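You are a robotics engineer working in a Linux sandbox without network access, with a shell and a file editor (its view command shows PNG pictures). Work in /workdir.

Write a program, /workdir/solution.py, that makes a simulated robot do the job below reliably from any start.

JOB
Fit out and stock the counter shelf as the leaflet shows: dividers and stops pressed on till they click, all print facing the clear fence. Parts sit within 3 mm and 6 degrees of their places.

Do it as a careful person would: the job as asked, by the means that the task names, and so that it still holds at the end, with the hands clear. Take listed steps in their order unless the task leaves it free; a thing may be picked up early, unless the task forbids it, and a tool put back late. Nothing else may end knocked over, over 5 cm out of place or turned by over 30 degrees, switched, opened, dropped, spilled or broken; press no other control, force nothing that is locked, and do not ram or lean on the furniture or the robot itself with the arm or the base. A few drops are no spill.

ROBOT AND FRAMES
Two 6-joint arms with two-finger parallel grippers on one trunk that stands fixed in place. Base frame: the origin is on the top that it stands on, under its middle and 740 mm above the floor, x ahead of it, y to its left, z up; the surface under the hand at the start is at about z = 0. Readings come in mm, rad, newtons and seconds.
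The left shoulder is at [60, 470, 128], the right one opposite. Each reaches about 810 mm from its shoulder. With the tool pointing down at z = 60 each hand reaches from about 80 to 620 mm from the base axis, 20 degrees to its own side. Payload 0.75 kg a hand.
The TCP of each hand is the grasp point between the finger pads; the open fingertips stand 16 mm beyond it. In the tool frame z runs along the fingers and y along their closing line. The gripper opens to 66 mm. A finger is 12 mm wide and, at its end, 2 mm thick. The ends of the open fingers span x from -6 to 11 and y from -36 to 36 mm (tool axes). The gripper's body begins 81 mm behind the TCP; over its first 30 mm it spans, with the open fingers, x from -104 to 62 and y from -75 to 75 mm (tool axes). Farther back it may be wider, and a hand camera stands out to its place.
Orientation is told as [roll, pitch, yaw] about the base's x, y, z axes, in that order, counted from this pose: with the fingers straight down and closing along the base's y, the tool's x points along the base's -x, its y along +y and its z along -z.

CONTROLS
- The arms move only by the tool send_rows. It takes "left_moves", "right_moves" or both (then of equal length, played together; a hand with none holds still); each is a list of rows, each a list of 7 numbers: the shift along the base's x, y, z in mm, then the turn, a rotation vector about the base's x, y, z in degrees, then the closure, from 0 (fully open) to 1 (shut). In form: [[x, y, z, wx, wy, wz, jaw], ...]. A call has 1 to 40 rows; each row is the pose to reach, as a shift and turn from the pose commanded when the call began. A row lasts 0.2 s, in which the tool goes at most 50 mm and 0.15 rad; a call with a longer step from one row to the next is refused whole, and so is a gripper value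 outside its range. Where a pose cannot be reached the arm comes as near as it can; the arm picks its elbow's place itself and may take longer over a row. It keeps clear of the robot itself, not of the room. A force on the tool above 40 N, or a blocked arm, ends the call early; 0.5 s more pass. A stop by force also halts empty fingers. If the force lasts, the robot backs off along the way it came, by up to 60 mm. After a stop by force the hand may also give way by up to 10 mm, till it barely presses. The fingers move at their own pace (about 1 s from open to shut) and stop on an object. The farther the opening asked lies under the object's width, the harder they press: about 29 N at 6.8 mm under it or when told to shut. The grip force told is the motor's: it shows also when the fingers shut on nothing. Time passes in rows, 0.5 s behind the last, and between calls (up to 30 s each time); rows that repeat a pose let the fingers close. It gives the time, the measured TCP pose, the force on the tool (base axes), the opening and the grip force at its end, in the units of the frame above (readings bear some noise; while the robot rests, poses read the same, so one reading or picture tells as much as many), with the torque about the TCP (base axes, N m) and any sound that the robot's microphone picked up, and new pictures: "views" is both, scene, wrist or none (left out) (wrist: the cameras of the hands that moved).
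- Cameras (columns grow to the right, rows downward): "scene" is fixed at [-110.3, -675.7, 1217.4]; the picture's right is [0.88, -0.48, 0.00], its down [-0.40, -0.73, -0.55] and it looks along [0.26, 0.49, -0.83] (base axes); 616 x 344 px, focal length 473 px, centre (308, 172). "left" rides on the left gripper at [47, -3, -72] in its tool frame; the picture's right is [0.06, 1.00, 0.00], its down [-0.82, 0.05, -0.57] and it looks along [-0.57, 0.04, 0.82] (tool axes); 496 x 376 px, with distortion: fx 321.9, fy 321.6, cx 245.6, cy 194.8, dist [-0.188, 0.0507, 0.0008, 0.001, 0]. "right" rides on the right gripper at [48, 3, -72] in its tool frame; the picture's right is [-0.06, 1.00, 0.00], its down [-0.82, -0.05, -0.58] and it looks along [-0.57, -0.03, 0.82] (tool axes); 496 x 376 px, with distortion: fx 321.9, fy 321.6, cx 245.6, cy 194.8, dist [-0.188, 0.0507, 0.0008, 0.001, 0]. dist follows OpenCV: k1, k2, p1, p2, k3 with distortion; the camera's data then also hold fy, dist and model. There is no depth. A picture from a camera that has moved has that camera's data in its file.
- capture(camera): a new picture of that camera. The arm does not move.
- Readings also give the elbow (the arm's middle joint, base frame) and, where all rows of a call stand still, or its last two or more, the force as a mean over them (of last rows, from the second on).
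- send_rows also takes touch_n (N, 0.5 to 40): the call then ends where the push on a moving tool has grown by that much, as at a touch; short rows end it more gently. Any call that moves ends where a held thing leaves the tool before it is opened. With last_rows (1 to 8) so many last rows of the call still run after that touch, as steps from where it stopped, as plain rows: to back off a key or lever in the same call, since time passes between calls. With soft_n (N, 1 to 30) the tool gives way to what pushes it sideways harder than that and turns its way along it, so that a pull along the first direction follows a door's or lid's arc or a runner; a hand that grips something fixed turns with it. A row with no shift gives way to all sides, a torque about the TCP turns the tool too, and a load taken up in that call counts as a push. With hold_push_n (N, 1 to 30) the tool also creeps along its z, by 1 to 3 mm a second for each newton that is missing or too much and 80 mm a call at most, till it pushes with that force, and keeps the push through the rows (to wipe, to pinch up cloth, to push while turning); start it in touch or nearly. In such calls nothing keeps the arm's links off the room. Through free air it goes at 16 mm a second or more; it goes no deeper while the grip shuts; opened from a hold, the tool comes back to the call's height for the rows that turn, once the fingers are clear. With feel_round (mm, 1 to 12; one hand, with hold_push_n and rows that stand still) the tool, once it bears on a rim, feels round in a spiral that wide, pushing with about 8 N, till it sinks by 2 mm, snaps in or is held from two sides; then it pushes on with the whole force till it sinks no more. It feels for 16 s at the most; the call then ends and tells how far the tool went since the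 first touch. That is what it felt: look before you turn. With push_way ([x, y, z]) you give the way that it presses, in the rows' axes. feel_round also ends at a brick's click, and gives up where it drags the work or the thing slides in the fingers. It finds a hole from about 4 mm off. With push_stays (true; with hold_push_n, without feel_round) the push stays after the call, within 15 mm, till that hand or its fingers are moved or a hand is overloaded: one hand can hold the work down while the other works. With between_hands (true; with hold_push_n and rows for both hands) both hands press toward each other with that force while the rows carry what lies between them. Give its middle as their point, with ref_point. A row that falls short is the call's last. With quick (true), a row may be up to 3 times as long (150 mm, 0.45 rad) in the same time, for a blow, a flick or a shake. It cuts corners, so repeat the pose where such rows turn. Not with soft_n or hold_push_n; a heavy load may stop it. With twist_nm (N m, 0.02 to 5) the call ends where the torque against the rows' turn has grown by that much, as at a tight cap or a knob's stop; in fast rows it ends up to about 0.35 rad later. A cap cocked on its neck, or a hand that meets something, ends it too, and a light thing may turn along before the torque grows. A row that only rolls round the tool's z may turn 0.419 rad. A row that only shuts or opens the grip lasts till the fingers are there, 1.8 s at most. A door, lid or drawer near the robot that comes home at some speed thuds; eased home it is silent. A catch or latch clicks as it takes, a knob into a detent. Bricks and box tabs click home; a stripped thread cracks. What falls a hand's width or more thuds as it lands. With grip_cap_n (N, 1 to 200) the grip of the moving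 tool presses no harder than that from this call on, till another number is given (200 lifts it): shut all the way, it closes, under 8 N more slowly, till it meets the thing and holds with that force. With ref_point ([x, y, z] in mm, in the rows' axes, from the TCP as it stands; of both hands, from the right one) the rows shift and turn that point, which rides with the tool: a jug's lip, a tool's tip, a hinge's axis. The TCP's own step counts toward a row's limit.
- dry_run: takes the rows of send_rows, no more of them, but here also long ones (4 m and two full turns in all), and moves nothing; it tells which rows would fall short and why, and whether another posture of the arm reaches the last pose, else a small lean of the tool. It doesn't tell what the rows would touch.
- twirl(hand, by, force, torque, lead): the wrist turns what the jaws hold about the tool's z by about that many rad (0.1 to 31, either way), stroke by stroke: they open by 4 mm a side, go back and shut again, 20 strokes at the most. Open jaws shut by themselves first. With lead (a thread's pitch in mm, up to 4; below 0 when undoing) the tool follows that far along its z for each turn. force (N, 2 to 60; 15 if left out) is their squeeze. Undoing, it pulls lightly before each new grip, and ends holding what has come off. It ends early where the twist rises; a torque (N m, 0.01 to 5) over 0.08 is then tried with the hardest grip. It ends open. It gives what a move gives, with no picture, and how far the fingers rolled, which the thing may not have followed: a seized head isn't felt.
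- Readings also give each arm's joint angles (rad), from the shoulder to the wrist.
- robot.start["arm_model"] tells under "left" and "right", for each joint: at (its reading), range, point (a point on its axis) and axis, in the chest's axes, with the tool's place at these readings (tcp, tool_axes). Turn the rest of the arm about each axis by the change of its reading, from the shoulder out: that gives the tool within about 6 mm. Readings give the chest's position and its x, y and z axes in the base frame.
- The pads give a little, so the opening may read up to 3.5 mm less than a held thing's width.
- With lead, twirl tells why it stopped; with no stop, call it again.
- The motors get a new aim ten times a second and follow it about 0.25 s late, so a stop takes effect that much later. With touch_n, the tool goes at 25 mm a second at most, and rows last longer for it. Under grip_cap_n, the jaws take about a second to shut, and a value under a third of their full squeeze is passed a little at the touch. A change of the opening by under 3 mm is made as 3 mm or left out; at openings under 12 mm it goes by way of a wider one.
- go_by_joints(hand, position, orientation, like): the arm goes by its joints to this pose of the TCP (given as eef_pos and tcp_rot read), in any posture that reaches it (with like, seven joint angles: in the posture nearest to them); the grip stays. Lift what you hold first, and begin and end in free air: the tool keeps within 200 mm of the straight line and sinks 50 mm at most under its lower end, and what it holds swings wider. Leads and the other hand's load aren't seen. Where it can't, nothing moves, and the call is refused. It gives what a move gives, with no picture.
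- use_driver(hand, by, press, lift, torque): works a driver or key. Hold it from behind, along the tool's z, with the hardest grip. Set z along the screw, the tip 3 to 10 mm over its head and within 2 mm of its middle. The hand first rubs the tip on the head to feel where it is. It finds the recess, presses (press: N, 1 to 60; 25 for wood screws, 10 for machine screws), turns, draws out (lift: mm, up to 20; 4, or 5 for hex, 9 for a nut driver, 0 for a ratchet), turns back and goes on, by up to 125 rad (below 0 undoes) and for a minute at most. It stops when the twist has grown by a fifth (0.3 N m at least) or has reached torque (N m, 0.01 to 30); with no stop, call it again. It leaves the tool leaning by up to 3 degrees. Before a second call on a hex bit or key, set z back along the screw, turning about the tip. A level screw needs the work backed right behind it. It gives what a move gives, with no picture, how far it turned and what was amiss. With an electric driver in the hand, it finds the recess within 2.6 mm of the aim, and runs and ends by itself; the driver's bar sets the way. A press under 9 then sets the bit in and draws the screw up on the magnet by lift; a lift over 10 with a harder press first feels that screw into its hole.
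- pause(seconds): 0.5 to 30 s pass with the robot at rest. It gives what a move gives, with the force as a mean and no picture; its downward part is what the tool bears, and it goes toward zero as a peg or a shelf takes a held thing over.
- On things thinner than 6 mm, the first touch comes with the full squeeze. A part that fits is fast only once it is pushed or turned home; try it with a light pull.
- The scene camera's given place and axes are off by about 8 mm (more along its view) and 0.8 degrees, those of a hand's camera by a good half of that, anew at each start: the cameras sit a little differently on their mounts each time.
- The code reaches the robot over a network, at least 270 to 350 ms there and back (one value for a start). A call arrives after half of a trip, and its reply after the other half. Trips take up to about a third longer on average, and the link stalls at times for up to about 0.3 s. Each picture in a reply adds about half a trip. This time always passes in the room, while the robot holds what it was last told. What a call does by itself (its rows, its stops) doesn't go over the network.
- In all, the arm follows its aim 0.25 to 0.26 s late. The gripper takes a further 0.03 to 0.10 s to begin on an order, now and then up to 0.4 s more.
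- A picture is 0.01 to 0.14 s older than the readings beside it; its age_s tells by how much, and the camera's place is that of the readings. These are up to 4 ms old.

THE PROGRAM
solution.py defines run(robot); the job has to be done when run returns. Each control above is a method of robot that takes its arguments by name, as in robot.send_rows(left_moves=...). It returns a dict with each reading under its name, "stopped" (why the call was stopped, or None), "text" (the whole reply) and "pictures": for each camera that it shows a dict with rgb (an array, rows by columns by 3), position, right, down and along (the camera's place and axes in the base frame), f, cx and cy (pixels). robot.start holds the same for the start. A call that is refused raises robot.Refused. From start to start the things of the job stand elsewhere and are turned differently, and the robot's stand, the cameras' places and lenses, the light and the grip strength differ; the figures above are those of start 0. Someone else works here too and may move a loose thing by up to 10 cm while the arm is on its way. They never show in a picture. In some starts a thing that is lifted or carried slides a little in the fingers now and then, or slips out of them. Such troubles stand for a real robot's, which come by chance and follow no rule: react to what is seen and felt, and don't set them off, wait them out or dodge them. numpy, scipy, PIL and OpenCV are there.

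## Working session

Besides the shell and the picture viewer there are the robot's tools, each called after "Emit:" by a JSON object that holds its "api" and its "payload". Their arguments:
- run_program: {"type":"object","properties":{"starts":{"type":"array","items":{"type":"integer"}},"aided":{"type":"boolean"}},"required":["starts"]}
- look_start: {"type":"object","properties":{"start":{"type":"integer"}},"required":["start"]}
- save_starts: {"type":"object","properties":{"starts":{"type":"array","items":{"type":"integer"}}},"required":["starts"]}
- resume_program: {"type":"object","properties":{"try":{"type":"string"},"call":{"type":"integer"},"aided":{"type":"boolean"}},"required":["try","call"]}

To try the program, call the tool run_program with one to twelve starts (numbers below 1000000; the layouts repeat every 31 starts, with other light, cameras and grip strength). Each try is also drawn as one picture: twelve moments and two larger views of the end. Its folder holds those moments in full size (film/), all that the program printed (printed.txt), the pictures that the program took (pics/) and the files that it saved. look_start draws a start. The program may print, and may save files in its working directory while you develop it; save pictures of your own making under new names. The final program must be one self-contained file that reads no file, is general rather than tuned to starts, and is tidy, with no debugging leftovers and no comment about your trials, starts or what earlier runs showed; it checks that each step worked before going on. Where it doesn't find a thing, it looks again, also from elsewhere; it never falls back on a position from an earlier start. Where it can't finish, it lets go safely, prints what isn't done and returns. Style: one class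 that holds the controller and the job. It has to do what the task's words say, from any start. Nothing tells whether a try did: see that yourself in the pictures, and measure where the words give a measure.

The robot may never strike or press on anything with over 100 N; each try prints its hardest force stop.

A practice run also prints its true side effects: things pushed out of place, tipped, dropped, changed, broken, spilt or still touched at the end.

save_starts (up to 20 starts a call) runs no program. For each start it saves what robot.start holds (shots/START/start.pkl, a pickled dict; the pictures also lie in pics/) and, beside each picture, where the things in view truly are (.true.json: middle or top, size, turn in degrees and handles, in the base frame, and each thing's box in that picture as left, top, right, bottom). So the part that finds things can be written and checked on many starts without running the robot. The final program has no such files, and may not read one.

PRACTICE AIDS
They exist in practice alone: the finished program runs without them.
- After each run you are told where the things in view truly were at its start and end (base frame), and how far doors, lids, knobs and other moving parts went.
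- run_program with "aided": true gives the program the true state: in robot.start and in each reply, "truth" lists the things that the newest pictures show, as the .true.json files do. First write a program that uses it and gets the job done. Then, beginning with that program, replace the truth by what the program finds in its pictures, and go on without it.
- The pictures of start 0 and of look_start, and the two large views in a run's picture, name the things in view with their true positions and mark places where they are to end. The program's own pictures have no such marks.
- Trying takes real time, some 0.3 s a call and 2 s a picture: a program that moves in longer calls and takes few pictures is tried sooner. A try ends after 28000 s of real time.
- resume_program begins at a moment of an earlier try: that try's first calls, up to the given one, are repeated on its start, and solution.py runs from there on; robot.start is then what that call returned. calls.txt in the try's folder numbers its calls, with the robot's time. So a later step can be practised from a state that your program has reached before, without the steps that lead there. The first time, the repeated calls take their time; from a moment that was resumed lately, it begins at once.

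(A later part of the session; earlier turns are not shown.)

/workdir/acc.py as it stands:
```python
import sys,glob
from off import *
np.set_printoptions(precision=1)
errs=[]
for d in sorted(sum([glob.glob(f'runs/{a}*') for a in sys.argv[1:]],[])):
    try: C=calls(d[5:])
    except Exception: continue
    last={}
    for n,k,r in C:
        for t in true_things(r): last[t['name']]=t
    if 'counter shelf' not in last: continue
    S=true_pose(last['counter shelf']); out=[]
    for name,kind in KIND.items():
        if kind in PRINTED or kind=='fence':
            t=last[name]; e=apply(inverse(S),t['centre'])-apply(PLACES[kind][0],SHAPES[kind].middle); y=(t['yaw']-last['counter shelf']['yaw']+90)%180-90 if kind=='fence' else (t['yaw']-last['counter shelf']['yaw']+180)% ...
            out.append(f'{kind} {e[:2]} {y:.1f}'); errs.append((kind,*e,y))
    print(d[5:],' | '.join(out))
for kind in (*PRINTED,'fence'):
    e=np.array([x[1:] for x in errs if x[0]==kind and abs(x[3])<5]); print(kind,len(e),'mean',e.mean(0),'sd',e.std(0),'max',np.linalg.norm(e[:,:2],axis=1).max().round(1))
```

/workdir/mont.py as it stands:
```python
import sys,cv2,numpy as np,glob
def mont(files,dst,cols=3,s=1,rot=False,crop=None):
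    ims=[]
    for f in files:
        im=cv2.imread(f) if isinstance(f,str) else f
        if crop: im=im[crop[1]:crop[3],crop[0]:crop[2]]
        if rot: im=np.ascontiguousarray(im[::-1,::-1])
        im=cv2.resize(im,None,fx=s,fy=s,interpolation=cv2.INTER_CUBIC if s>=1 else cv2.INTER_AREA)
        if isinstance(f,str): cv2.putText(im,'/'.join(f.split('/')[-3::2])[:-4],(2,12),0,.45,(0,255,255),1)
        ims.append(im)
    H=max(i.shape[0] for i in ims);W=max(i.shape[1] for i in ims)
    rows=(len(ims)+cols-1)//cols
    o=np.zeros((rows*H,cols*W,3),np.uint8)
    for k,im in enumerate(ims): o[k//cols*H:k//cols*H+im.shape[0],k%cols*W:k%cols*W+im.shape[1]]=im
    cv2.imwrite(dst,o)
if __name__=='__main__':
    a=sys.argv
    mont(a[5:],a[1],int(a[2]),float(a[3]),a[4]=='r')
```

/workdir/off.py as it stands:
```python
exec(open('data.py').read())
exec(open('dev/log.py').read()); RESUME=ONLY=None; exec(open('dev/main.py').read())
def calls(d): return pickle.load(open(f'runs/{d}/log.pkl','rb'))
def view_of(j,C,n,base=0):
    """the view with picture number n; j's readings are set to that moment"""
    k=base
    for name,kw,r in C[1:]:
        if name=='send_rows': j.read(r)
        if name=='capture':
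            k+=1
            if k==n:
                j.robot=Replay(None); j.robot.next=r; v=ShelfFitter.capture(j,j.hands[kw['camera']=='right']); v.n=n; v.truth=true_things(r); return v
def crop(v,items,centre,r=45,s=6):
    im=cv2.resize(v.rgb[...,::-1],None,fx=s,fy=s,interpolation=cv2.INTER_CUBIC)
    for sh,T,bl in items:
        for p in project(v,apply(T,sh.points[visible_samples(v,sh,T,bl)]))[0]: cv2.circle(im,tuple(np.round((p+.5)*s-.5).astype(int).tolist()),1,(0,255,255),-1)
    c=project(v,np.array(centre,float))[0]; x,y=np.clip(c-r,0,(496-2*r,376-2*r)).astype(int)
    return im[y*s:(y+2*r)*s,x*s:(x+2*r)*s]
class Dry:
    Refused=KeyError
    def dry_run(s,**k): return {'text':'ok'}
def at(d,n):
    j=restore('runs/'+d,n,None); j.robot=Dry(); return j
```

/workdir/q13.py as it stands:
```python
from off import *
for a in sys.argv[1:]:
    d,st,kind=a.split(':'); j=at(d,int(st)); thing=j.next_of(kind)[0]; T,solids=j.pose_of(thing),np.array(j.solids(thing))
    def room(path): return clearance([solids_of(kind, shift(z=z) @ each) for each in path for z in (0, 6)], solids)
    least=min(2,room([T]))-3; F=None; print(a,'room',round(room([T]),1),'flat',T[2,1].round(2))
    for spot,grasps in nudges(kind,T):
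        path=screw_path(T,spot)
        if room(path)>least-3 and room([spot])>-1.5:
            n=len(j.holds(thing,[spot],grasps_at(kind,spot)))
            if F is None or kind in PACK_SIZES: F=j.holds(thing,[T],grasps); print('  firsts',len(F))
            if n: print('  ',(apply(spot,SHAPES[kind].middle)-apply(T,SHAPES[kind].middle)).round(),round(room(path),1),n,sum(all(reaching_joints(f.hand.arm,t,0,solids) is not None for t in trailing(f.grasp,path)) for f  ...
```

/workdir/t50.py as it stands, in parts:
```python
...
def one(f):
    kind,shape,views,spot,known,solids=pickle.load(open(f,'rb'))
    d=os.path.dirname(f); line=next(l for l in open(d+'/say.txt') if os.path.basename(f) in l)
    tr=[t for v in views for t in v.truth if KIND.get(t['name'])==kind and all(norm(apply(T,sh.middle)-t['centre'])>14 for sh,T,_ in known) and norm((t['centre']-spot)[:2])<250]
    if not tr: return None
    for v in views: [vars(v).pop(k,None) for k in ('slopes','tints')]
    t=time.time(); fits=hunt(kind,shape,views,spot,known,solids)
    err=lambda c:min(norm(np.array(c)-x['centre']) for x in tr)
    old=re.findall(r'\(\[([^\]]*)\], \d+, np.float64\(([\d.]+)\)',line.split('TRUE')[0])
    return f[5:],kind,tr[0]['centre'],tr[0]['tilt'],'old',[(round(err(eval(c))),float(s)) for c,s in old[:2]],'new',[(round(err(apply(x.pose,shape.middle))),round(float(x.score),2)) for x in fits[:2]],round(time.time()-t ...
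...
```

Emit:
{"api": "run_program", "payload": {"starts": [215,216,217,218,219,220,221,222,223,224,225,226], "aided": true}}

```text
start 215: the program ran to its end; ended at 1449 s after 886 calls; force stops 0; side effects: none; picture: runs/073_start215/film.png
truly, at the start (base frame, mm): counter shelf middle [255.0, 9.0, 19.0], turned 75.0 degrees; front fence middle [402.0, -154.0, 25.0], turned -90.0 degrees; header board middle [450.0, -154.0, 76.0], turned -90.0 degrees; dish bar pack middle [1.0, -147.0, 34.0], turned 22.0 degrees; freshener pack middle [298.0, -330.0, 45.0], turned -107.0 degrees; rose soap pack middle [254.0, -230.0, 38.0], turned 71.0 degrees; lane divider middle [266.0, 255.0, 28.0], turned -90.0 degrees; lane divider middle [133.0, 281.0, 28.0], turned -84.0 degrees; lane divider middle [279.0, 334.0, 28.0], turned -104.0 degrees; lane divider middle [308.0, 404.0, 28.0], turned -87.0 degrees; back stop middle [176.0, 227.0, 6.0], turned -169.0 degrees; back stop middle [215.0, 398.0, 6.0], turned 81.0 degrees; back stop middle [478.0, 386.0, 6.0], turned -136.0 degrees; panel holder middle [426.0, -154.0, 13.0], turned -90.0 degrees; figure three tile middle [345.0, 543.0, 35.0], turned -90.0 degrees; figure four tile middle [275.0, 567.0, 35.0], turned -90.0 degrees
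truly, at the end (base frame, mm): counter shelf middle [255.0, 9.0, 19.0], turned 75.0 degrees; front fence middle [316.0, -8.0, 35.0], turned -105.0 degrees; header board middle [191.0, 27.0, 86.0], turned 75.0 degrees; dish bar pack middle [266.0, -76.0, 52.0], turned 75.0 degrees; freshener pack middle [290.0, 9.0, 63.0], turned 74.0 degrees; rose soap pack middle [309.0, 85.0, 56.0], turned 74.0 degrees; lane divider middle [220.0, -119.0, 46.0], turned -105.0 degrees; lane divider middle [249.0, -14.0, 46.0], turned 75.0 degrees; lane divider middle [290.0, 137.0, 46.0], turned -105.0 degrees; lane divider middle [267.0, 52.0, 46.0], turned 75.0 degrees; back stop middle [233.0, -67.0, 39.0], turned 75.0 degrees; back stop middle [257.0, 19.0, 39.0], turned 75.0 degrees; back stop middle [278.0, 95.0, 39.0], turned 74.0 degrees; figure three tile middle [345.0, 543.0, 35.0], turned -90.0 degrees; figure four tile middle [275.0, 567.0, 35.0], turned -90.0 degrees; figure one tile middle [345.0, 591.0, 35.0], turned -90.0 degrees
Trouble: the green is not where it was.
The shelf is fitted out and stocked.

start 216: the program ran to its end; ended at 1571 s after 940 calls; force stops 0; side effects: none; picture: runs/073_start216/film.png
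truly, at the start (base frame, mm): counter shelf middle [225.0, 56.0, 19.0], turned -142.0 degrees; front fence middle [459.0, -162.0, 25.0], turned -94.0 degrees; header board middle [507.0, -165.0, 76.0], turned -94.0 degrees; dish bar pack middle [387.0, -253.0, 34.0], turned -74.0 degrees; freshener pack middle [243.0, -255.0, 45.0], turned -29.0 degrees; rose soap pack middle [176.0, -356.0, 38.0], turned -148.0 degrees; lane divider middle [341.0, 239.0, 28.0], turned -87.0 degrees; lane divider middle [306.0, 287.0, 28.0], turned -102.0 degrees; lane divider middle [341.0, 335.0, 28.0], turned -93.0 degrees; lane divider middle [289.0, 421.0, 28.0], turned -122.0 degrees; back stop middle [133.0, 328.0, 6.0], turned 73.0 degrees; back stop middle [492.0, 156.0, 6.0], turned -32.0 degrees; back stop middle [183.0, 255.0, 6.0], turned -104.0 degrees; figure four tile middle [325.0, 567.0, 35.0], turned -90.0 degrees; figure three tile middle [395.0, 543.0, 35.0], turned -90.0 degrees; figure one tile middle [395.0, 591.0, 35.0], turned -90.0 degrees
truly, at the end (base frame, mm): counter shelf middle [225.0, 56.0, 19.0], turned -142.0 degrees; front fence middle [186.0, 106.0, 35.0], turned -142.0 degrees; header board middle [266.0, 4.0, 86.0], turned -142.0 degrees; dish bar pack middle [266.0, 131.0, 52.0], turned -142.0 degrees; freshener pack middle [197.0, 76.0, 63.0], turned -142.0 degrees; rose soap pack middle [135.0, 27.0, 56.0], turned -142.0 degrees; lane divider middle [120.0, -25.0, 46.0], turned 38.0 degrees; lane divider middle [330.0, 137.0, 46.0], turned 38.0 degrees; lane divider middle [190.0, 29.0, 46.0], turned 38.0 degrees; lane divider middle [244.0, 71.0, 46.0], turned -142.0 degrees; back stop middle [288.0, 104.0, 39.0], turned -142.0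 degrees; back stop middle [155.0, 1.0, 39.0], turned -142.0 degrees; back stop middle [218.0, 49.0, 39.0], turned -142.0 degrees; figure four tile middle [325.0, 567.0, 35.0], turned -90.0 degrees; figure three tile middle [395.0, 543.0, 35.0], turned -90.0 degrees; figure five tile middle [325.0, 615.0, 35.0], turned -90.0 degrees
Trouble: the right hand has not got through.
The shelf is fitted out and stocked.

start 217: the program ran to its end; ended at 1349 s after 747 calls; force stops 0; side effects: none; picture: runs/073_start217/film.png
truly, at the start (base frame, mm): counter shelf middle [260.0, -50.0, 19.0], turned -90.0 degrees; front fence middle [407.0, -239.0, 25.0], turned -90.0 degrees; header board middle [455.0, -239.0, 76.0], turned -90.0 degrees; dish bar pack middle [192.0, -293.0, 34.0], turned -169.0 degrees; freshener pack middle [212.0, -371.0, 45.0], turned 14.0 degrees; rose soap pack middle [554.0, -263.0, 38.0], turned 72.0 degrees; lane divider middle [239.0, 160.0, 28.0], turned -88.0 degrees; lane divider middle [186.0, 199.0, 28.0], turned -84.0 degrees; lane divider middle [222.0, 258.0, 28.0], turned -93.0 degrees; lane divider middle [192.0, 328.0, 28.0], turned -96.0 degrees; back stop middle [117.0, 92.0, 6.0], turned -137.0 degrees; back stop middle [328.0, 119.0, 7.0], turned 0.0 degrees; back stop middle [387.0, 283.0, 6.0], turned -18.0 degrees; panel holder middle [431.0, -239.0, 13.0], turned -90.0 degrees; counter shelf leaflet middle [597.0, 58.0, 133.0], turned -90.0 degrees; figure three tile middle [345.0, 443.0, 35.0], turned -90.0 degrees
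truly, at the end (base frame, mm): counter shelf middle [260.0, -50.0, 19.0], turned -90.0 degrees; front fence middle [196.0, -50.0, 35.0], turned -90.0 degrees; header board middle [326.0, -50.0, 86.0], turned -90.0 degrees; dish bar pack middle [228.0, 29.0, 52.0], turned -90.0 degrees; freshener pack middle [227.0, -60.0, 63.0], turned -90.0 degrees; rose soap pack middle [228.0, -138.0, 56.0], turned -90.0 degrees; lane divider middle [260.0, -94.0, 46.0], turned -90.0 degrees; lane divider middle [260.0, 83.0, 46.0], turned -90.0 degrees; lane divider middle [260.0, -183.0, 46.0], turned 90.0 degrees; lane divider middle [260.0, -26.0, 46.0], turned 90.0 degrees; back stop middle [261.0, 29.0, 39.0], turned -90.0 degrees; figure nine tile middle [345.0, 539.0, 35.0], turned -90.0 degrees; figure one tile middle [345.0, 491.0, 35.0], turned -90.0 degrees; figure five tile middle [275.0, 515.0, 35.0], turned -90.0 degrees; rupee tile middle [275.0, 563.0, 35.0], turned -90.0 degrees; figure seven tile middle [345.0, 587.0, 35.0], turned -90.0 degrees
The shelf is fitted out and stocked.

start 218: the program ran to its end; ended at 1921 s after 1090 calls; force stops 0; side effects: none; picture: runs/073_start218/film.png
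truly, at the start (base frame, mm): counter shelf middle [289.0, -5.0, 19.0], turned 87.0 degrees; front fence middle [460.0, -142.0, 25.0], turned -89.0 degrees; header board middle [508.0, -142.0, 76.0], turned -89.0 degrees; dish bar pack middle [43.0, -153.0, 34.0], turned 173.0 degrees; freshener pack middle [310.0, -240.0, 45.0], turned -66.0 degrees; rose soap pack middle [153.0, -308.0, 38.0], turned 97.0 degrees; lane divider middle [362.0, 202.0, 28.0], turned -106.0 degrees; lane divider middle [284.0, 254.0, 28.0], turned -93.0 degrees; lane divider middle [295.0, 305.0, 28.0], turned -94.0 degrees; lane divider middle [289.0, 360.0, 28.0], turned -104.0 degrees; back stop middle [112.0, 105.0, 6.0], turned -43.0 degrees; back stop middle [490.0, 306.0, 6.0], turned -57.0 degrees; back stop middle [195.0, 440.0, 6.0], turned -44.0 degrees; figure four tile middle [325.0, 517.0, 35.0], turned -90.0 degrees; figure three tile middle [395.0, 493.0, 35.0], turned -90.0 degrees; figure one tile middle [395.0, 541.0, 35.0], turned -90.0 degrees
truly, at the end (base frame, mm): counter shelf middle [289.0, -5.0, 19.0], turned 87.0 degrees; front fence middle [353.0, -9.0, 35.0], turned -93.0 degrees; header board middle [221.0, -2.0, 86.0], turned 87.0 degrees; dish bar pack middle [318.0, -84.0, 52.0], turned 87.0 degrees; freshener pack middle [322.0, 4.0, 63.0], turned 87.0 degrees; rose soap pack middle [326.0, 82.0, 56.0], turned 87.0 degrees; lane divider middle [296.0, 128.0, 46.0], turned -93.0 degrees; lane divider middle [282.0, -138.0, 46.0], turned -93.0 degrees; lane divider middle [291.0, 39.0, 46.0], turned -93.0 degrees; lane divider middle [288.0, -29.0, 46.0], turned -93.0 degrees; back stop middle [289.0, 5.0, 39.0], turned 88.0 degrees; back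 stop middle [284.0, -83.0, 39.0], turned 89.0 degrees; figure four tile middle [325.0, 517.0, 35.0], turned -90.0 degrees; figure five tile middle [325.0, 565.0, 35.0], turned -90.0 degrees; figure three tile middle [395.0, 493.0, 35.0], turned -90.0 degrees; figure one tile middle [395.0, 541.0, 35.0], turned -90.0 degrees
Trouble: the left hand has not got through.
Trouble: no path to the held stop.
Trouble: a stop was not found.
Trouble: the right hand has not got through.
The shelf is fitted out and stocked.

start 219: the program ran to its end; ended at 2050 s after 1132 calls; force stops 0; side effects: none; picture: runs/073_start219/film.png
truly, at the start (base frame, mm): counter shelf middle [141.0, -244.0, 19.0], turned 126.0 degrees; front fence middle [410.0, -440.0, 25.0], turned -90.0 degrees; header board middle [458.0, -440.0, 76.0], turned -90.0 degrees; dish bar pack middle [564.0, -466.0, 34.0], turned 36.0 degrees; freshener pack middle [289.0, -472.0, 45.0], turned 51.0 degrees; rose soap pack middle [195.0, -598.0, 38.0], turned 4.0 degrees; lane divider middle [193.0, -33.0, 28.0], turned -89.0 degrees; lane divider middle [249.0, 5.0, 28.0], turned -97.0 degrees; lane divider middle [286.0, 47.0, 28.0], turned -96.0 degrees; lane divider middle [269.0, 123.0, 28.0], turned -107.0 degrees; back stop middle [334.0, -54.0, 6.0], turned -159.0 degrees; back stop middle [410.0, -229.0, 6.0], turned 75.0 degrees; back stop middle [426.0, -133.0, 6.0], turned 108.0 degrees; figure seven tile middle [345.0, 387.0, 35.0], turned -90.0 degrees; offer sign leaflet middle [604.0, 510.0, 133.0], turned -90.0 degrees; top bar middle [435.0, 355.0, 13.0], turned -90.0 degrees
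truly, at the end (base frame, mm): counter shelf middle [141.0, -244.0, 19.0], turned 126.0 degrees; front fence middle [194.0, -207.0, 35.0], turned -54.0 degrees; header board middle [87.0, -282.0, 86.0], turned 126.0 degrees; dish bar pack middle [214.0, -289.0, 52.0], turned 125.0 degrees; freshener pack middle [162.0, -216.0, 63.0], turned 126.0 degrees; rose soap pack middle [117.0, -152.0, 56.0], turned 126.0 degrees; lane divider middle [115.0, -208.0, 46.0], turned -54.0 degrees; lane divider middle [64.0, -136.0, 46.0], turned -54.0 degrees; lane divider middle [219.0, -352.0, 46.0], turned 126.0 degrees; lane divider middle [155.0, -264.0, 46.0], turned -54.0 degrees; back stop middle [89.0, -172.0, 39.0], turned -54.0 degrees; figure seven tile middle [345.0, 387.0, 35.0], turned -90.0 degrees; panel holder middle [434.0, -440.0, 13.0], turned -90.0 degrees; offer sign leaflet middle [604.0, 510.0, 133.0], turned -90.0 degrees; top bar middle [435.0, 355.0, 13.0], turned -90.0 degrees; figure holder middle [310.0, 315.0, 8.0], turned -90.0 degrees
Trouble: the shelf is not where it was.
Trouble: the shelf was not found.
Trouble: the shelf was not found.
The shelf is fitted out and stocked.

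start 220: the program ran to its end; ended at 1444 s after 798 calls; force stops 0; side effects: none; picture: runs/073_start220/film.png
truly, at the start (base frame, mm): counter shelf middle [215.0, -2.0, 19.0], turned 106.0 degrees; front fence middle [463.0, -203.0, 25.0], turned -91.0 degrees; header board middle [511.0, -204.0, 76.0], turned -91.0 degrees; dish bar pack middle [350.0, -260.0, 34.0], turned -67.0 degrees; freshener pack middle [232.0, -332.0, 45.0], turned 79.0 degrees; rose soap pack middle [144.0, -255.0, 38.0], turned -106.0 degrees; lane divider middle [201.0, 193.0, 28.0], turned -79.0 degrees; lane divider middle [352.0, 216.0, 28.0], turned -110.0 degrees; lane divider middle [172.0, 242.0, 28.0], turned -98.0 degrees; lane divider middle [232.0, 335.0, 28.0], turned -77.0 degrees; back stop middle [442.0, 329.0, 6.0], turned -147.0 degrees; back stop middle [420.0, 90.0, 6.0], turned 14.0 degrees; back stop middle [405.0, -67.0, 6.0], turned -159.0 degrees; panel holder middle [487.0, -203.0, 13.0], turned -91.0 degrees; counter shelf leaflet middle [648.0, 137.0, 133.0], turned -89.0 degrees; figure three tile middle [395.0, 493.0, 35.0], turned -90.0 degrees
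truly, at the end (base frame, mm): counter shelf middle [215.0, -2.0, 19.0], turned 106.0 degrees; front fence middle [277.0, 15.0, 35.0], turned -74.0 degrees; header board middle [152.0, -19.0, 86.0], turned 106.0 degrees; dish bar pack middle [268.0, -68.0, 52.0], turned 105.0 degrees; freshener pack middle [243.0, 16.0, 63.0], turned 106.0 degrees; rose soap pack middle [223.0, 92.0, 56.0], turned 105.0 degrees; lane divider middle [251.0, -130.0, 46.0], turned 106.0 degrees; lane divider middle [179.0, 126.0, 46.0], turned -75.0 degrees; lane divider middle [203.0, 41.0, 46.0], turned -74.0 degrees; lane divider middle [222.0, -25.0, 46.0], turned 106.0 degrees; back stop middle [236.0, -78.0, 39.0], turned 106.0 degrees; back stop middle [212.0, 7.0, 39.0], turned 107.0 degrees; back stop middle [190.0, 83.0, 39.0], turned -74.0 degrees; figure four tile middle [325.0, 517.0, 35.0], turned -90.0 degrees; figure five tile middle [325.0, 565.0, 35.0], turned -90.0 degrees; figure one tile middle [395.0, 541.0, 35.0], turned -90.0 degrees
The shelf is fitted out and stocked.

start 221: the program ran to its end; ended at 1377 s after 692 calls; force stops 0; side effects: none; picture: runs/073_start221/film.png
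truly, at the start (base frame, mm): counter shelf middle [260.0, 0.0, 19.0], turned -90.0 degrees; front fence middle [415.0, -216.0, 25.0], turned -90.0 degrees; header board middle [463.0, -216.0, 76.0], turned -90.0 degrees; dish bar pack middle [346.0, -312.0, 34.0], turned 113.0 degrees; freshener pack middle [116.0, -179.0, 45.0], turned 161.0 degrees; rose soap pack middle [304.0, -202.0, 38.0], turned -175.0 degrees; lane divider middle [161.0, 215.0, 28.0], turned -88.0 degrees; lane divider middle [244.0, 253.0, 28.0], turned -92.0 degrees; lane divider middle [241.0, 304.0, 28.0], turned -96.0 degrees; lane divider middle [247.0, 383.0, 28.0], turned -81.0 degrees; back stop middle [470.0, 159.0, 6.0], turned 87.0 degrees; back stop middle [97.0, 264.0, 6.0], turned 84.0 degrees; back stop middle [385.0, 183.0, 6.0], turned -145.0 degrees; panel holder middle [439.0, -216.0, 13.0], turned -90.0 degrees; figure three tile middle [345.0, 493.0, 35.0], turned -90.0 degrees; figure one tile middle [345.0, 541.0, 35.0], turned -90.0 degrees
truly, at the end (base frame, mm): counter shelf middle [260.0, 0.0, 19.0], turned -90.0 degrees; front fence middle [196.0, 1.0, 35.0], turned 90.0 degrees; header board middle [326.0, 0.0, 86.0], turned -90.0 degrees; dish bar pack middle [227.0, 79.0, 52.0], turned -91.0 degrees; freshener pack middle [227.0, -10.0, 63.0], turned -90.0 degrees; rose soap pack middle [229.0, -89.0, 56.0], turned -90.0 degrees; lane divider middle [260.0, -44.0, 46.0], turned -90.0 degrees; lane divider middle [260.0, -133.0, 46.0], turned 90.0 degrees; lane divider middle [260.0, 133.0, 46.0], turned 90.0 degrees; lane divider middle [260.0, 24.0, 46.0], turned -90.0 degrees; back stop middle [261.0, 79.0, 39.0], turned -90.0 degrees; figure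 one tile middle [345.0, 541.0, 35.0], turned -90.0 degrees; figure three tile middle [345.0, 493.0, 35.0], turned -90.0 degrees; figure four tile middle [275.0, 517.0, 35.0], turned -90.0 degrees; figure nine tile middle [345.0, 589.0, 35.0], turned -90.0 degrees; figure five tile middle [275.0, 565.0, 35.0], turned -90.0 degrees
Trouble: the place of the stop is blocked.
The shelf is fitted out and stocked.

start 222: the program ran to its end; ended at 1536 s after 852 calls; force stops 0; side effects: none; picture: runs/073_start222/film.png
truly, at the start (base frame, mm): counter shelf middle [217.0, -178.0, 19.0], turned -144.0 degrees; front fence middle [427.0, -311.0, 25.0], turned -92.0 degrees; header board middle [475.0, -313.0, 76.0], turned -92.0 degrees; dish bar pack middle [341.0, -405.0, 34.0], turned 71.0 degrees; freshener pack middle [201.0, -405.0, 45.0], turned 14.0 degrees; rose soap pack middle [337.0, -614.0, 38.0], turned -142.0 degrees; lane divider middle [294.0, 8.0, 28.0], turned -88.0 degrees; lane divider middle [286.0, 48.0, 28.0], turned -96.0 degrees; lane divider middle [283.0, 102.0, 28.0], turned -92.0 degrees; lane divider middle [228.0, 145.0, 28.0], turned -104.0 degrees; back stop middle [426.0, 180.0, 6.0], turned -30.0 degrees; back stop middle [437.0, -95.0, 6.0], turned 40.0 degrees; back stop middle [424.0, 78.0, 6.0], turned -90.0 degrees; figure three tile middle [395.0, 293.0, 35.0], turned -90.0 degrees; figure four tile middle [325.0, 317.0, 35.0], turned -90.0 degrees; panel holder middle [451.0, -312.0, 13.0], turned -92.0 degrees
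truly, at the end (base frame, mm): counter shelf middle [217.0, -178.0, 19.0], turned -144.0 degrees; front fence middle [179.0, -126.0, 35.0], turned 36.0 degrees; header board middle [256.0, -231.0, 86.0], turned -144.0 degrees; dish bar pack middle [262.0, -105.0, 52.0], turned -143.0 degrees; freshener pack middle [189.0, -157.0, 63.0], turned -144.0 degrees; rose soap pack middle [127.0, -203.0, 56.0], turned -144.0 degrees; lane divider middle [110.0, -256.0, 46.0], turned 36.0 degrees; lane divider middle [181.0, -204.0, 46.0], turned 36.0 degrees; lane divider middle [237.0, -164.0, 46.0], turned 36.0 degrees; lane divider middle [324.0, -100.0, 46.0], turned 36.0 degrees; back stop middle [209.0, -184.0, 39.0], turned -144.0 degrees; figure seven tile middle [395.0, 437.0, 35.0], turned -90.0 degrees; rupee tile middle [325.0, 413.0, 35.0], turned -90.0 degrees; figure nine tile middle [395.0, 389.0, 35.0], turned -90.0 degrees; figure five tile middle [325.0, 365.0, 35.0], turned -90.0 degrees; sign foot middle [305.0, 620.0, 20.0], turned -90.0 degrees
Trouble: the red does not go home.
The shelf is fitted out and stocked.

start 223: the program ran to its end; ended at 1401 s after 738 calls; force stops 0; side effects: none; picture: runs/073_start223/film.png
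truly, at the start (base frame, mm): counter shelf middle [260.0, -7.0, 19.0], turned -99.0 degrees; front fence middle [455.0, -212.0, 25.0], turned -95.0 degrees; header board middle [503.0, -216.0, 76.0], turned -95.0 degrees; dish bar pack middle [328.0, -413.0, 34.0], turned 95.0 degrees; freshener pack middle [352.0, -230.0, 45.0], turned -136.0 degrees; rose soap pack middle [142.0, -312.0, 38.0], turned 10.0 degrees; lane divider middle [326.0, 195.0, 28.0], turned -90.0 degrees; lane divider middle [239.0, 240.0, 28.0], turned -99.0 degrees; lane divider middle [312.0, 299.0, 28.0], turned -93.0 degrees; lane divider middle [311.0, 352.0, 28.0], turned -92.0 degrees; back stop middle [506.0, 95.0, 6.0], turned -14.0 degrees; back stop middle [198.0, 391.0, 6.0], turned 61.0 degrees; back stop middle [437.0, 85.0, 6.0], turned 156.0 degrees; figure three tile middle [395.0, 493.0, 35.0], turned -90.0 degrees; panel holder middle [479.0, -214.0, 13.0], turned -95.0 degrees; counter shelf leaflet middle [669.0, 182.0, 133.0], turned -91.0 degrees
truly, at the end (base frame, mm): counter shelf middle [260.0, -7.0, 19.0], turned -99.0 degrees; front fence middle [197.0, 3.0, 35.0], turned -99.0 degrees; header board middle [325.0, -17.0, 86.0], turned -99.0 degrees; dish bar pack middle [241.0, 76.0, 52.0], turned -98.0 degrees; freshener pack middle [226.0, -11.0, 63.0], turned -99.0 degrees; rose soap pack middle [215.0, -89.0, 56.0], turned -99.0 degrees; lane divider middle [239.0, -138.0, 46.0], turned -99.0 degrees; lane divider middle [253.0, -51.0, 46.0], turned 81.0 degrees; lane divider middle [281.0, 124.0, 46.0], turned 81.0 degrees; lane divider middle [264.0, 17.0, 46.0], turned 81.0 degrees; back stop middle [259.0, -17.0, 39.0], turned -98.0 degrees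; figure four tile middle [325.0, 517.0, 35.0], turned -90.0 degrees; figure five tile middle [325.0, 565.0, 35.0], turned -90.0 degrees; figure three tile middle [395.0, 493.0, 35.0], turned -90.0 degrees; figure one tile middle [395.0, 541.0, 35.0], turned -90.0 degrees; figure nine tile middle [395.0, 589.0, 35.0], turned -90.0 degrees
Trouble: the right hand has not got through.
The shelf is fitted out and stocked.

start 224: the program ran to its end; ended at 1437 s after 800 calls; force stops 0; side effects: none; picture: runs/073_start224/film.png
truly, at the start (base frame, mm): counter shelf middle [310.0, -100.0, 19.0], turned -90.0 degrees; front fence middle [465.0, -324.0, 25.0], turned -95.0 degrees; header board middle [513.0, -328.0, 76.0], turned -95.0 degrees; dish bar pack middle [375.0, -359.0, 34.0], turned -73.0 degrees; freshener pack middle [178.0, -310.0, 45.0], turned 70.0 degrees; rose soap pack middle [261.0, -442.0, 38.0], turned -105.0 degrees; lane divider middle [368.0, 105.0, 28.0], turned -95.0 degrees; lane divider middle [227.0, 128.0, 28.0], turned -94.0 degrees; lane divider middle [415.0, 224.0, 28.0], turned -123.0 degrees; lane divider middle [152.0, 237.0, 28.0], turned -62.0 degrees; back stop middle [251.0, 352.0, 6.0], turned 130.0 degrees; back stop middle [500.0, 107.0, 6.0], turned -54.0 degrees; back stop middle [468.0, -32.0, 6.0], turned -163.0 degrees; panel holder middle [489.0, -326.0, 13.0], turned -95.0 degrees; counter shelf leaflet middle [659.0, -39.0, 133.0], turned -90.0 degrees; figure three tile middle [395.0, 393.0, 35.0], turned -90.0 degrees
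truly, at the end (base frame, mm): counter shelf middle [310.0, -100.0, 19.0], turned -90.0 degrees; front fence middle [246.0, -100.0, 35.0], turned -90.0 degrees; header board middle [376.0, -101.0, 86.0], turned -90.0 degrees; dish bar pack middle [277.0, -22.0, 52.0], turned -90.0 degrees; freshener pack middle [278.0, -110.0, 63.0], turned -90.0 degrees; rose soap pack middle [277.0, -189.0, 56.0], turned -90.0 degrees; lane divider middle [310.0, -233.0, 46.0], turned 90.0 degrees; lane divider middle [310.0, -144.0, 46.0], turned 90.0 degrees; lane divider middle [310.0, 33.0, 46.0], turned 90.0 degrees; lane divider middle [310.0, -76.0, 46.0], turned 90.0 degrees; back stop middle [311.0, -21.0, 39.0], turned -90.0 degrees; rupee tile middle [325.0, 513.0, 35.0], turned -90.0 degrees; figure five tile middle [325.0, 465.0, 35.0], turned -90.0 degrees; figure seven tile middle [395.0, 537.0, 35.0], turned -90.0 degrees; figure nine tile middle [395.0, 489.0, 35.0], turned -90.0 degrees; figure one tile middle [395.0, 441.0, 35.0], turned -90.0 degrees
Trouble: the right hand has not got through.
The shelf is fitted out and stocked.

start 225: the program ran to its end; ended at 1650 s after 1011 calls; force stops 0; side effects: none; picture: runs/073_start225/film.png
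truly, at the start (base frame, mm): counter shelf middle [260.0, -100.0, 19.0], turned -90.0 degrees; front fence middle [393.0, -268.0, 25.0], turned -99.0 degrees; header board middle [440.0, -276.0, 76.0], turned -99.0 degrees; dish bar pack middle [108.0, -193.0, 34.0], turned 80.0 degrees; freshener pack middle [127.0, -322.0, 45.0], turned -39.0 degrees; rose soap pack middle [277.0, -508.0, 38.0], turned -79.0 degrees; lane divider middle [192.0, 93.0, 28.0], turned -65.0 degrees; lane divider middle [342.0, 143.0, 28.0], turned -71.0 degrees; lane divider middle [265.0, 193.0, 28.0], turned -86.0 degrees; lane divider middle [258.0, 274.0, 28.0], turned -99.0 degrees; back stop middle [104.0, 186.0, 6.0], turned 130.0 degrees; back stop middle [394.0, -71.0, 6.0], turned -160.0 degrees; back stop middle [433.0, 255.0, 6.0], turned -136.0 degrees; panel holder middle [417.0, -272.0, 13.0], turned -99.0 degrees; counter shelf leaflet middle [607.0, 3.0, 133.0], turned -91.0 degrees; figure three tile middle [345.0, 393.0, 35.0], turned -90.0 degrees
truly, at the end (base frame, mm): counter shelf middle [260.0, -100.0, 19.0], turned -90.0 degrees; front fence middle [196.0, -100.0, 35.0], turned -90.0 degrees; header board middle [326.0, -100.0, 86.0], turned -90.0 degrees; dish bar pack middle [228.0, -22.0, 52.0], turned -90.0 degrees; freshener pack middle [227.0, -110.0, 63.0], turned -90.0 degrees; rose soap pack middle [228.0, -188.0, 56.0], turned -90.0 degrees; lane divider middle [260.0, 33.0, 46.0], turned -90.0 degrees; lane divider middle [260.0, -76.0, 46.0], turned 90.0 degrees; lane divider middle [260.0, -233.0, 46.0], turned -90.0 degrees; lane divider middle [260.0, -144.0, 46.0], turned 90.0 degrees; back stop middle [261.0, -110.0, 39.0], turned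 90.0 degrees; figure seven tile middle [345.0, 537.0, 35.0], turned -90.0 degrees; figure nine tile middle [345.0, 489.0, 35.0], turned -90.0 degrees; rupee tile middle [275.0, 513.0, 35.0], turned -90.0 degrees; figure one tile middle [345.0, 441.0, 35.0], turned -90.0 degrees; figure five tile middle [275.0, 465.0, 35.0], turned -90.0 degrees
Trouble: the held stop is not seen.
Trouble: the red does not sit right.
The shelf is fitted out and stocked.

start 226: the program ran to its end; ended at 924 s after 268 calls; force stops 0; side effects: none; picture: runs/073_start226/film.png
truly, at the start (base frame, mm): counter shelf middle [260.0, -50.0, 19.0], turned -90.0 degrees; front fence middle [385.0, -155.0, 25.0], turned -91.0 degrees; header board middle [433.0, -156.0, 76.0], turned -91.0 degrees; dish bar pack middle [286.0, -335.0, 34.0], turned -78.0 degrees; freshener pack middle [124.0, -354.0, 45.0], turned 154.0 degrees; rose soap pack middle [246.0, -481.0, 38.0], turned -171.0 degrees; lane divider middle [181.0, 135.0, 28.0], turned -91.0 degrees; lane divider middle [347.0, 189.0, 28.0], turned -64.0 degrees; lane divider middle [212.0, 248.0, 28.0], turned -85.0 degrees; lane divider middle [302.0, 338.0, 28.0], turned -120.0 degrees; back stop middle [146.0, -96.0, 6.0], turned -99.0 degrees; back stop middle [402.0, 333.0, 6.0], turned -19.0 degrees; back stop middle [432.0, 261.0, 6.0], turned -38.0 degrees; figure three tile middle [345.0, 443.0, 35.0], turned -90.0 degrees; figure four tile middle [275.0, 467.0, 35.0], turned -90.0 degrees; counter shelf leaflet middle [606.0, 154.0, 133.0], turned -90.0 degrees
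truly, at the end (base frame, mm): counter shelf middle [260.0, -50.0, 19.0], turned -90.0 degrees; front fence middle [385.0, -155.0, 25.0], turned -91.0 degrees; header board middle [433.0, -156.0, 76.0], turned -91.0 degrees; dish bar pack middle [286.0, -335.0, 34.0], turned -78.0 degrees; freshener pack middle [124.0, -354.0, 45.0], turned 154.0 degrees; rose soap pack middle [246.0, -481.0, 38.0], turned -171.0 degrees; lane divider middle [181.0, 135.0, 28.0], turned -91.0 degrees; lane divider middle [347.0, 189.0, 28.0], turned -64.0 degrees; lane divider middle [212.0, 248.0, 28.0], turned -85.0 degrees; lane divider middle [302.0, 338.0, 28.0], turned -120.0 degrees; back stop middle [146.0, -96.0, 6.0], turned -99.0 degrees; back stop middle [352.0, -148.0, 17.0], turned -96.0 degrees; back stop middle [432.0, 261.0, 6.0], turned -38.0 degrees; figure nine tile middle [345.0, 539.0, 35.0], turned -90.0 degrees; figure one tile middle [345.0, 491.0, 35.0], turned -90.0 degrees; figure five tile middle [275.0, 515.0, 35.0], turned -90.0 degrees
Trouble: the right hand has not got through.
Trouble: there is no way to bring the stop to its place.
Trouble: there is no way to bring the stop to its place.
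Trouble: there is no way to bring the stop to its place.
Trouble: there is no way to bring the stop to its place.
Trouble: there is no way to bring the stop to its place.
Trouble: there is no way to bring the stop to its place.
Trouble: there is no way to bring the stop to its place.
Trouble: there is no way to bring the stop to its place.
Trouble: there is no way to bring the stop to its place.
Trouble: there is no way to bring the stop to its place.
Not done: 3 x stop, 4 x divider, 1 x fence, 1 x green, 1 x blue, 1 x red, 1 x header.
```

```bash
cd /workdir; python3 acc.py 073 | cut -c1-200
```

```text
073_start215 fence [-0.6  0.8] 0.0 | header [ 0.8 -0.3] 0.0 | green [-0.7 -0.1] 0.0 | blue [-0.9 -1.3] -1.0 | red [-1.3  0. ] -1.0
073_start216 fence [-0.1  0.7] 0.0 | header [-0.3 -0.6] 0.0 | green [ 0.1 -1.4] 0.0 | blue [-0.2 -0.5] 0.0 | red [ 0.1 -0.1] 0.0
073_start217 fence [0.  0.1] 0.0 | header [ 0.  -0.8] 0.0 | green [-0.4  0.5] 0.0 | blue [ 0.  -0.5] 0.0 | red [-0.7  0.5] 0.0
073_start218 fence [-0.6 -0. ] 0.0 | header [-0.6  1.3] 0.0 | green [ 1.2 -0.6] 0.0 | blue [0.7 0. ] 0.0 | red [0.1 0.1] 0.0
073_start219 fence [-1.2 -0.5] 0.0 | header [ 1.  -0.8] 0.0 | green [-0.7 -0.1] -1.0 | blue [ 0.3 -0.9] 0.0 | red [-0.2 -2.2] 0.0
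073_start220 fence [-0.7 -0.2] 0.0 | header [ 1.  -1.6] 0.0 | green [ 0.5 -0.3] -1.0 | blue [-0.4  0.6] 0.0 | red [-0.5 -1.1] -1.0
073_start221 fence [-1.   0.1] 0.0 | header [ 0.  -0.8] 0.0 | green [-0.4 -0.5] -1.0 | blue [-0.  -0.5] 0.0 | red [0.3 1.5] 0.0
073_start222 fence [ 0.2 -0.3] 0.0 | header [-0.4 -1. ] 0.0 | green [-0.7 -0.1] 1.0 | blue [ 0.3 -0.9] 0.0 | red [-1.2 -0.2] 0.0
073_start223 fence [-0.   0.3] 0.0 | header [-0.3 -1. ] 0.0 | green [-0.4  0.7] 1.0 | blue [-0.7 -0.5] 0.0 | red [-0.7  0.9] 0.0
073_start224 fence [0.  0.1] 0.0 | header [ 1.  -0.8] 0.0 | green [ 0.6 -0.5] 0.0 | blue [0.  0.5] 0.0 | red [ 0.3 -0.5] 0.0
073_start225 fence [0.  0.1] 0.0 | header [ 0.  -0.8] 0.0 | green [0.6 0.5] 0.0 | blue [ 0.  -0.5] 0.0 | red [-0.7  0.5] 0.0
073_start226 fence [105.  189.1] -1.0 | header [106.  106.2] -1.0 | green [363.6  58.5] 12.0 | blue [ 294.  -103.5] -116.0 | red [342.3  18.5] -81.0
green 11 mean [-0.  -0.2  0.1 -0.1] sd [0.6 0.6 0.  0.7] max 1.4
blue 11 mean [-0.1 -0.4  0.1 -0.1] sd [0.5 0.6 0.  0.3] max 1.6
red 11 mean [-0.4 -0.   0.6 -0.2] sd [0.5 0.9 0.  0.4] max 2.2
header 11 mean [ 0.2 -0.7  0.5  0. ] sd [0.6 0.7 0.  0. ] max 1.9
fence 11 mean [-0.4  0.1 -0.   0. ] sd [0.5 0.4 0.  0. ] max 1.3
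```

```bash
cd /workdir && grep -vE "glide|settle|measure|register|press" runs/073_start226/say.txt | sed -E 's/np.float64//g' | cut -c1-250 | sed -n '/== stop/,$p' | head -32; ls runs/073_start226/state*; echo; grep -B12 -A22 "shelf is not where" runs/073_start219/say.txt | grep -vE "glide|settle|press" | sed -E 's/np.float64//g' | cut -c1-200
```

```text
== stop #107
plan(stop) -> way(8.0 leftg(x0 c0.0) > rightg(x0 c0.0) meet)
pick_up(left stop g(x0 c0.0)) #107 t261 r262
  refit stop v49l 0.78/96 [-0.2 -0.9  0.8] [ 0.2 -0.1  0.1] 
  refit stop v50l 0.75/98 [-0.1 -0.1  0.5] [-0.6  0.2 -0.1] 
hand_over(left ?) #120 t288 r270
  refit stop v51l 0.84/83 [-0.1  0.3  1.5] [ 0.3 -0.   0.1] 
  refit stop v52r 0.76/79 [-0.6 -1.1 -1.2] [ 0.1 -0.2  0.6] 
  refit stop v53r 0.73/98 [ 0.6  0.9 -0.8] [-0.1  0.2 -0.5] 
insert(right [89  1 18]) #134 t313 r285
  TROUBLE the right hand has not got through
recover() #135 t319 r287
  search_again(stop) #135 t319 r287
    hunt hunt54.pkl stop [ 268.3 -112.6    0. ] 16s [([349.0, -149.0, 22.0], 46, (0.68), 332), ([349.0, -149.0, 22.0], 46, (0.68), 332), ([349.0, -149.0, 22.0], 47, (0.68), 329)] TRUE [([146.0, -96.0, 6.0], 101), ([350.0, -147.0, 21.0], 45)]
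    refit stop v57r 0.79/156 [-1.  -0.5  1.3] [-0.5  2.  -0.6] 
  search_again() -> True
== stop #147
  TROUBLE there is no way to bring the stop to its place
recover() #147 t363 r328
  search_again(stop) #147 t363 r328
    hunt hunt58.pkl stop [ 318.  -146.4    0. ] 21s [([348.0, -148.0, 22.0], 45, (0.66), 493), ([348.0, -148.0, 22.0], 45, (0.66), 493), ([348.0, -148.0, 22.0], 45, (0.66), 493)] TRUE [([146.0, -96.0, 6.0], 101), ([350.0, -147.0, 21.0], 45)]
    refit stop v61r 0.70/176 [-0.2  0.7  0.6] [-0.7  0.1 -0.2] 
  search_again() -> True
== stop #157
plan(stop) -> way(24.0 rightg(x13 c0.3) spot[ 353 -244   10])
nudge(right stop g(x13 c0.3) [ 353 -244   10]) #157 t409 r377
  refit stop v62r 0.82/136 [ 0.1 -0.7 -0.5] [-0.1  0.   0.8] 
  search_again(stop) #166 t434 r384
    hunt hunt63.pkl stop [ 338.3 -218.2    0. ] 36s [([351.0, -150.0, 18.0], 67, (0.71), 421), ([351.0, -150.0, 18.0], 67, (0.71), 421), ([351.0, -150.0, 18.0], 67, (0.71), 421)] TRUE [([352.0, -148.0, 17.0], 67)]
    refit stop v66r 0.80/159 [-1.1 -1.2  0.8] [-0.   0.4 -0.4] 
  search_again() -> True
== stop #175
runs/073_start226/state107.pkl
runs/073_start226/state147.pkl
runs/073_start226/state157.pkl
runs/073_start226/state175.pkl
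runs/073_start226/state187.pkl
runs/073_start226/state197.pkl
runs/073_start226/state207.pkl
runs/073_start226/state217.pkl
runs/073_start226/state227.pkl
runs/073_start226/state237.pkl
runs/073_start226/state247.pkl
runs/073_start226/state257.pkl

  measure view154 [ 87.3 -28.3  69.4] [2.1 0.9 0.6] true [ 86.6 -27.1  68. ] yaw 0 tilt 2
  enter(right [ 89 -32  18] 0) -> False
  register(view156 red) -> True 0.78/100
  refit shelf v156l 0.38/751 [ 2.   2.9 -0.8] [ 1.2 -0.9  0.4] FAILED
  refit shelf v156l 0.33/760 [3.5 2.4 0. ] [ 0.9 -0.4  1.8] FAILED
  TROUBLE the shelf is not where it was
recover() #902 t1556 r1131
  search_again(shelf) #904 t1562 r1133
    hunt hunt158.pkl shelf [ 147.5 -243.7    0. ] 12s [([165.0, -241.0, 20.0], 1, (0.16), 4611), ([162.0, -271.0, 18.0], 1, (0.15), 2572), ([166.0, -271.0, 18.0], 0, (0.13), 2395)] TRUE [([141.0, -244
  search_again() -> False
  search_again(shelf) #910 t1568 r1149
    hunt hunt161.pkl shelf [ 139.9 -198.8    0. ] 9s [([155.0, -239.0, 22.0], 0, (0.33), 3441), ([162.0, -234.0, 22.0], 0, (0.26), 3645), ([139.0, -235.0, 22.0], 0, (0.19), 3615)] TRUE [([141.0, -244.
  search_again() -> False
== red #916
  TROUBLE the shelf was not found
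recover() #916 t1583 r1164
  search_again(shelf) #918 t1594 r1167
  search_again(shelf) #967 t1717 r1216
    hunt hunt187.pkl shelf [ 197.7 -179.     0. ] 7s [([151.0, -247.0, 21.0], 0, (0.38), 3939), ([152.0, -241.0, 23.0], 0, (0.38), 3886), ([156.0, -237.0, 21.0], 1, (0.25), 3889)] TRUE [([141.0, -244.
  search_again() -> False
== red #973
  TROUBLE the shelf was not found
recover() #973 t1729 r1228
  search_again(shelf) #973 t1729 r1228
    hunt hunt190.pkl shelf [141.5 -53.    0. ] 7s [([150.0, -244.0, 22.0], 0, (0.56), 3580), ([150.0, -244.0, 22.0], 0, (0.56), 3580), ([149.0, -244.0, 22.0], 0, (0.51), 3578)] TRUE [([141.0, -244.0, 
    refit shelf v193l 0.69/1122 [0.1 2.5 1. ] [ 0.2 -0.3 -0.5] 
  search_again() -> True
== red #981
```

```bash
cd /workdir && R=runs/073_start226; python3 mont.py m.png 3 1 n $R/v57.jpg $R/v61.jpg $R/v66.jpg; python3 q13.py 073_start226:147:stop 073_start226:175:stop | head -30; cat q11.py | head -30
```

```text
073_start226:147:stop room -0.1 flat 0.7
  firsts 23
   [-16. -99. -17.] -1.8 41 0
   [ -21. -128.  -17.] -1.5 36 0
   [-130.  -93.  -17.] -5.4 31 18
   [-163. -117.  -17.] -4.4 71 10
   [-127. -155.  -17.] -4.8 16 5
073_start226:175:stop room -0.4 flat 0.92
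  firsts 21
   [ -16. -129.  -13.] -4.7 13 0
   [ -49. -120.  -13.] -5.9 1 0
   [ -20. -159.  -13.] -4.5 2 0
from off import *
for a in sys.argv[1:]:
    d,st,kind=a.split(':'); j=at(d,int(st)); things=j.next_of(kind)
    lasts=min([l for seat in j.free_seats(kind) if (l:=j.endings(things[0],seat))],key=lambda l:(l[0].cost>DETOUR,len(l)))
    for th in things:
        T=j.pose_of(th); print(a,T[:3,3],'firsts',len(j.beginnings(th)),'skew',len(j.beginnings(th,skewed_grasps)),'loose',len(j.beginnings(th,loose_grasps)),'last',lasts[0].cost)
        for b in j.things:
            if b is not th and b.kind in PLACES and b.base is None and not b.lost and norm(b.pose[:2,3]-T[:2,3])<240:
                b.lost=True; F=j.beginnings(th); c=j.best_way(th,F,lasts).cost; b.lost=False
                B=j.beginnings(b); print('   without',b.kind,b.pose[:2,3],len(F),round(c,1),'its holds',len(B),[j.relay(b,B,[],0,g).cost for g in (75,40)] if c<99 else '')
```

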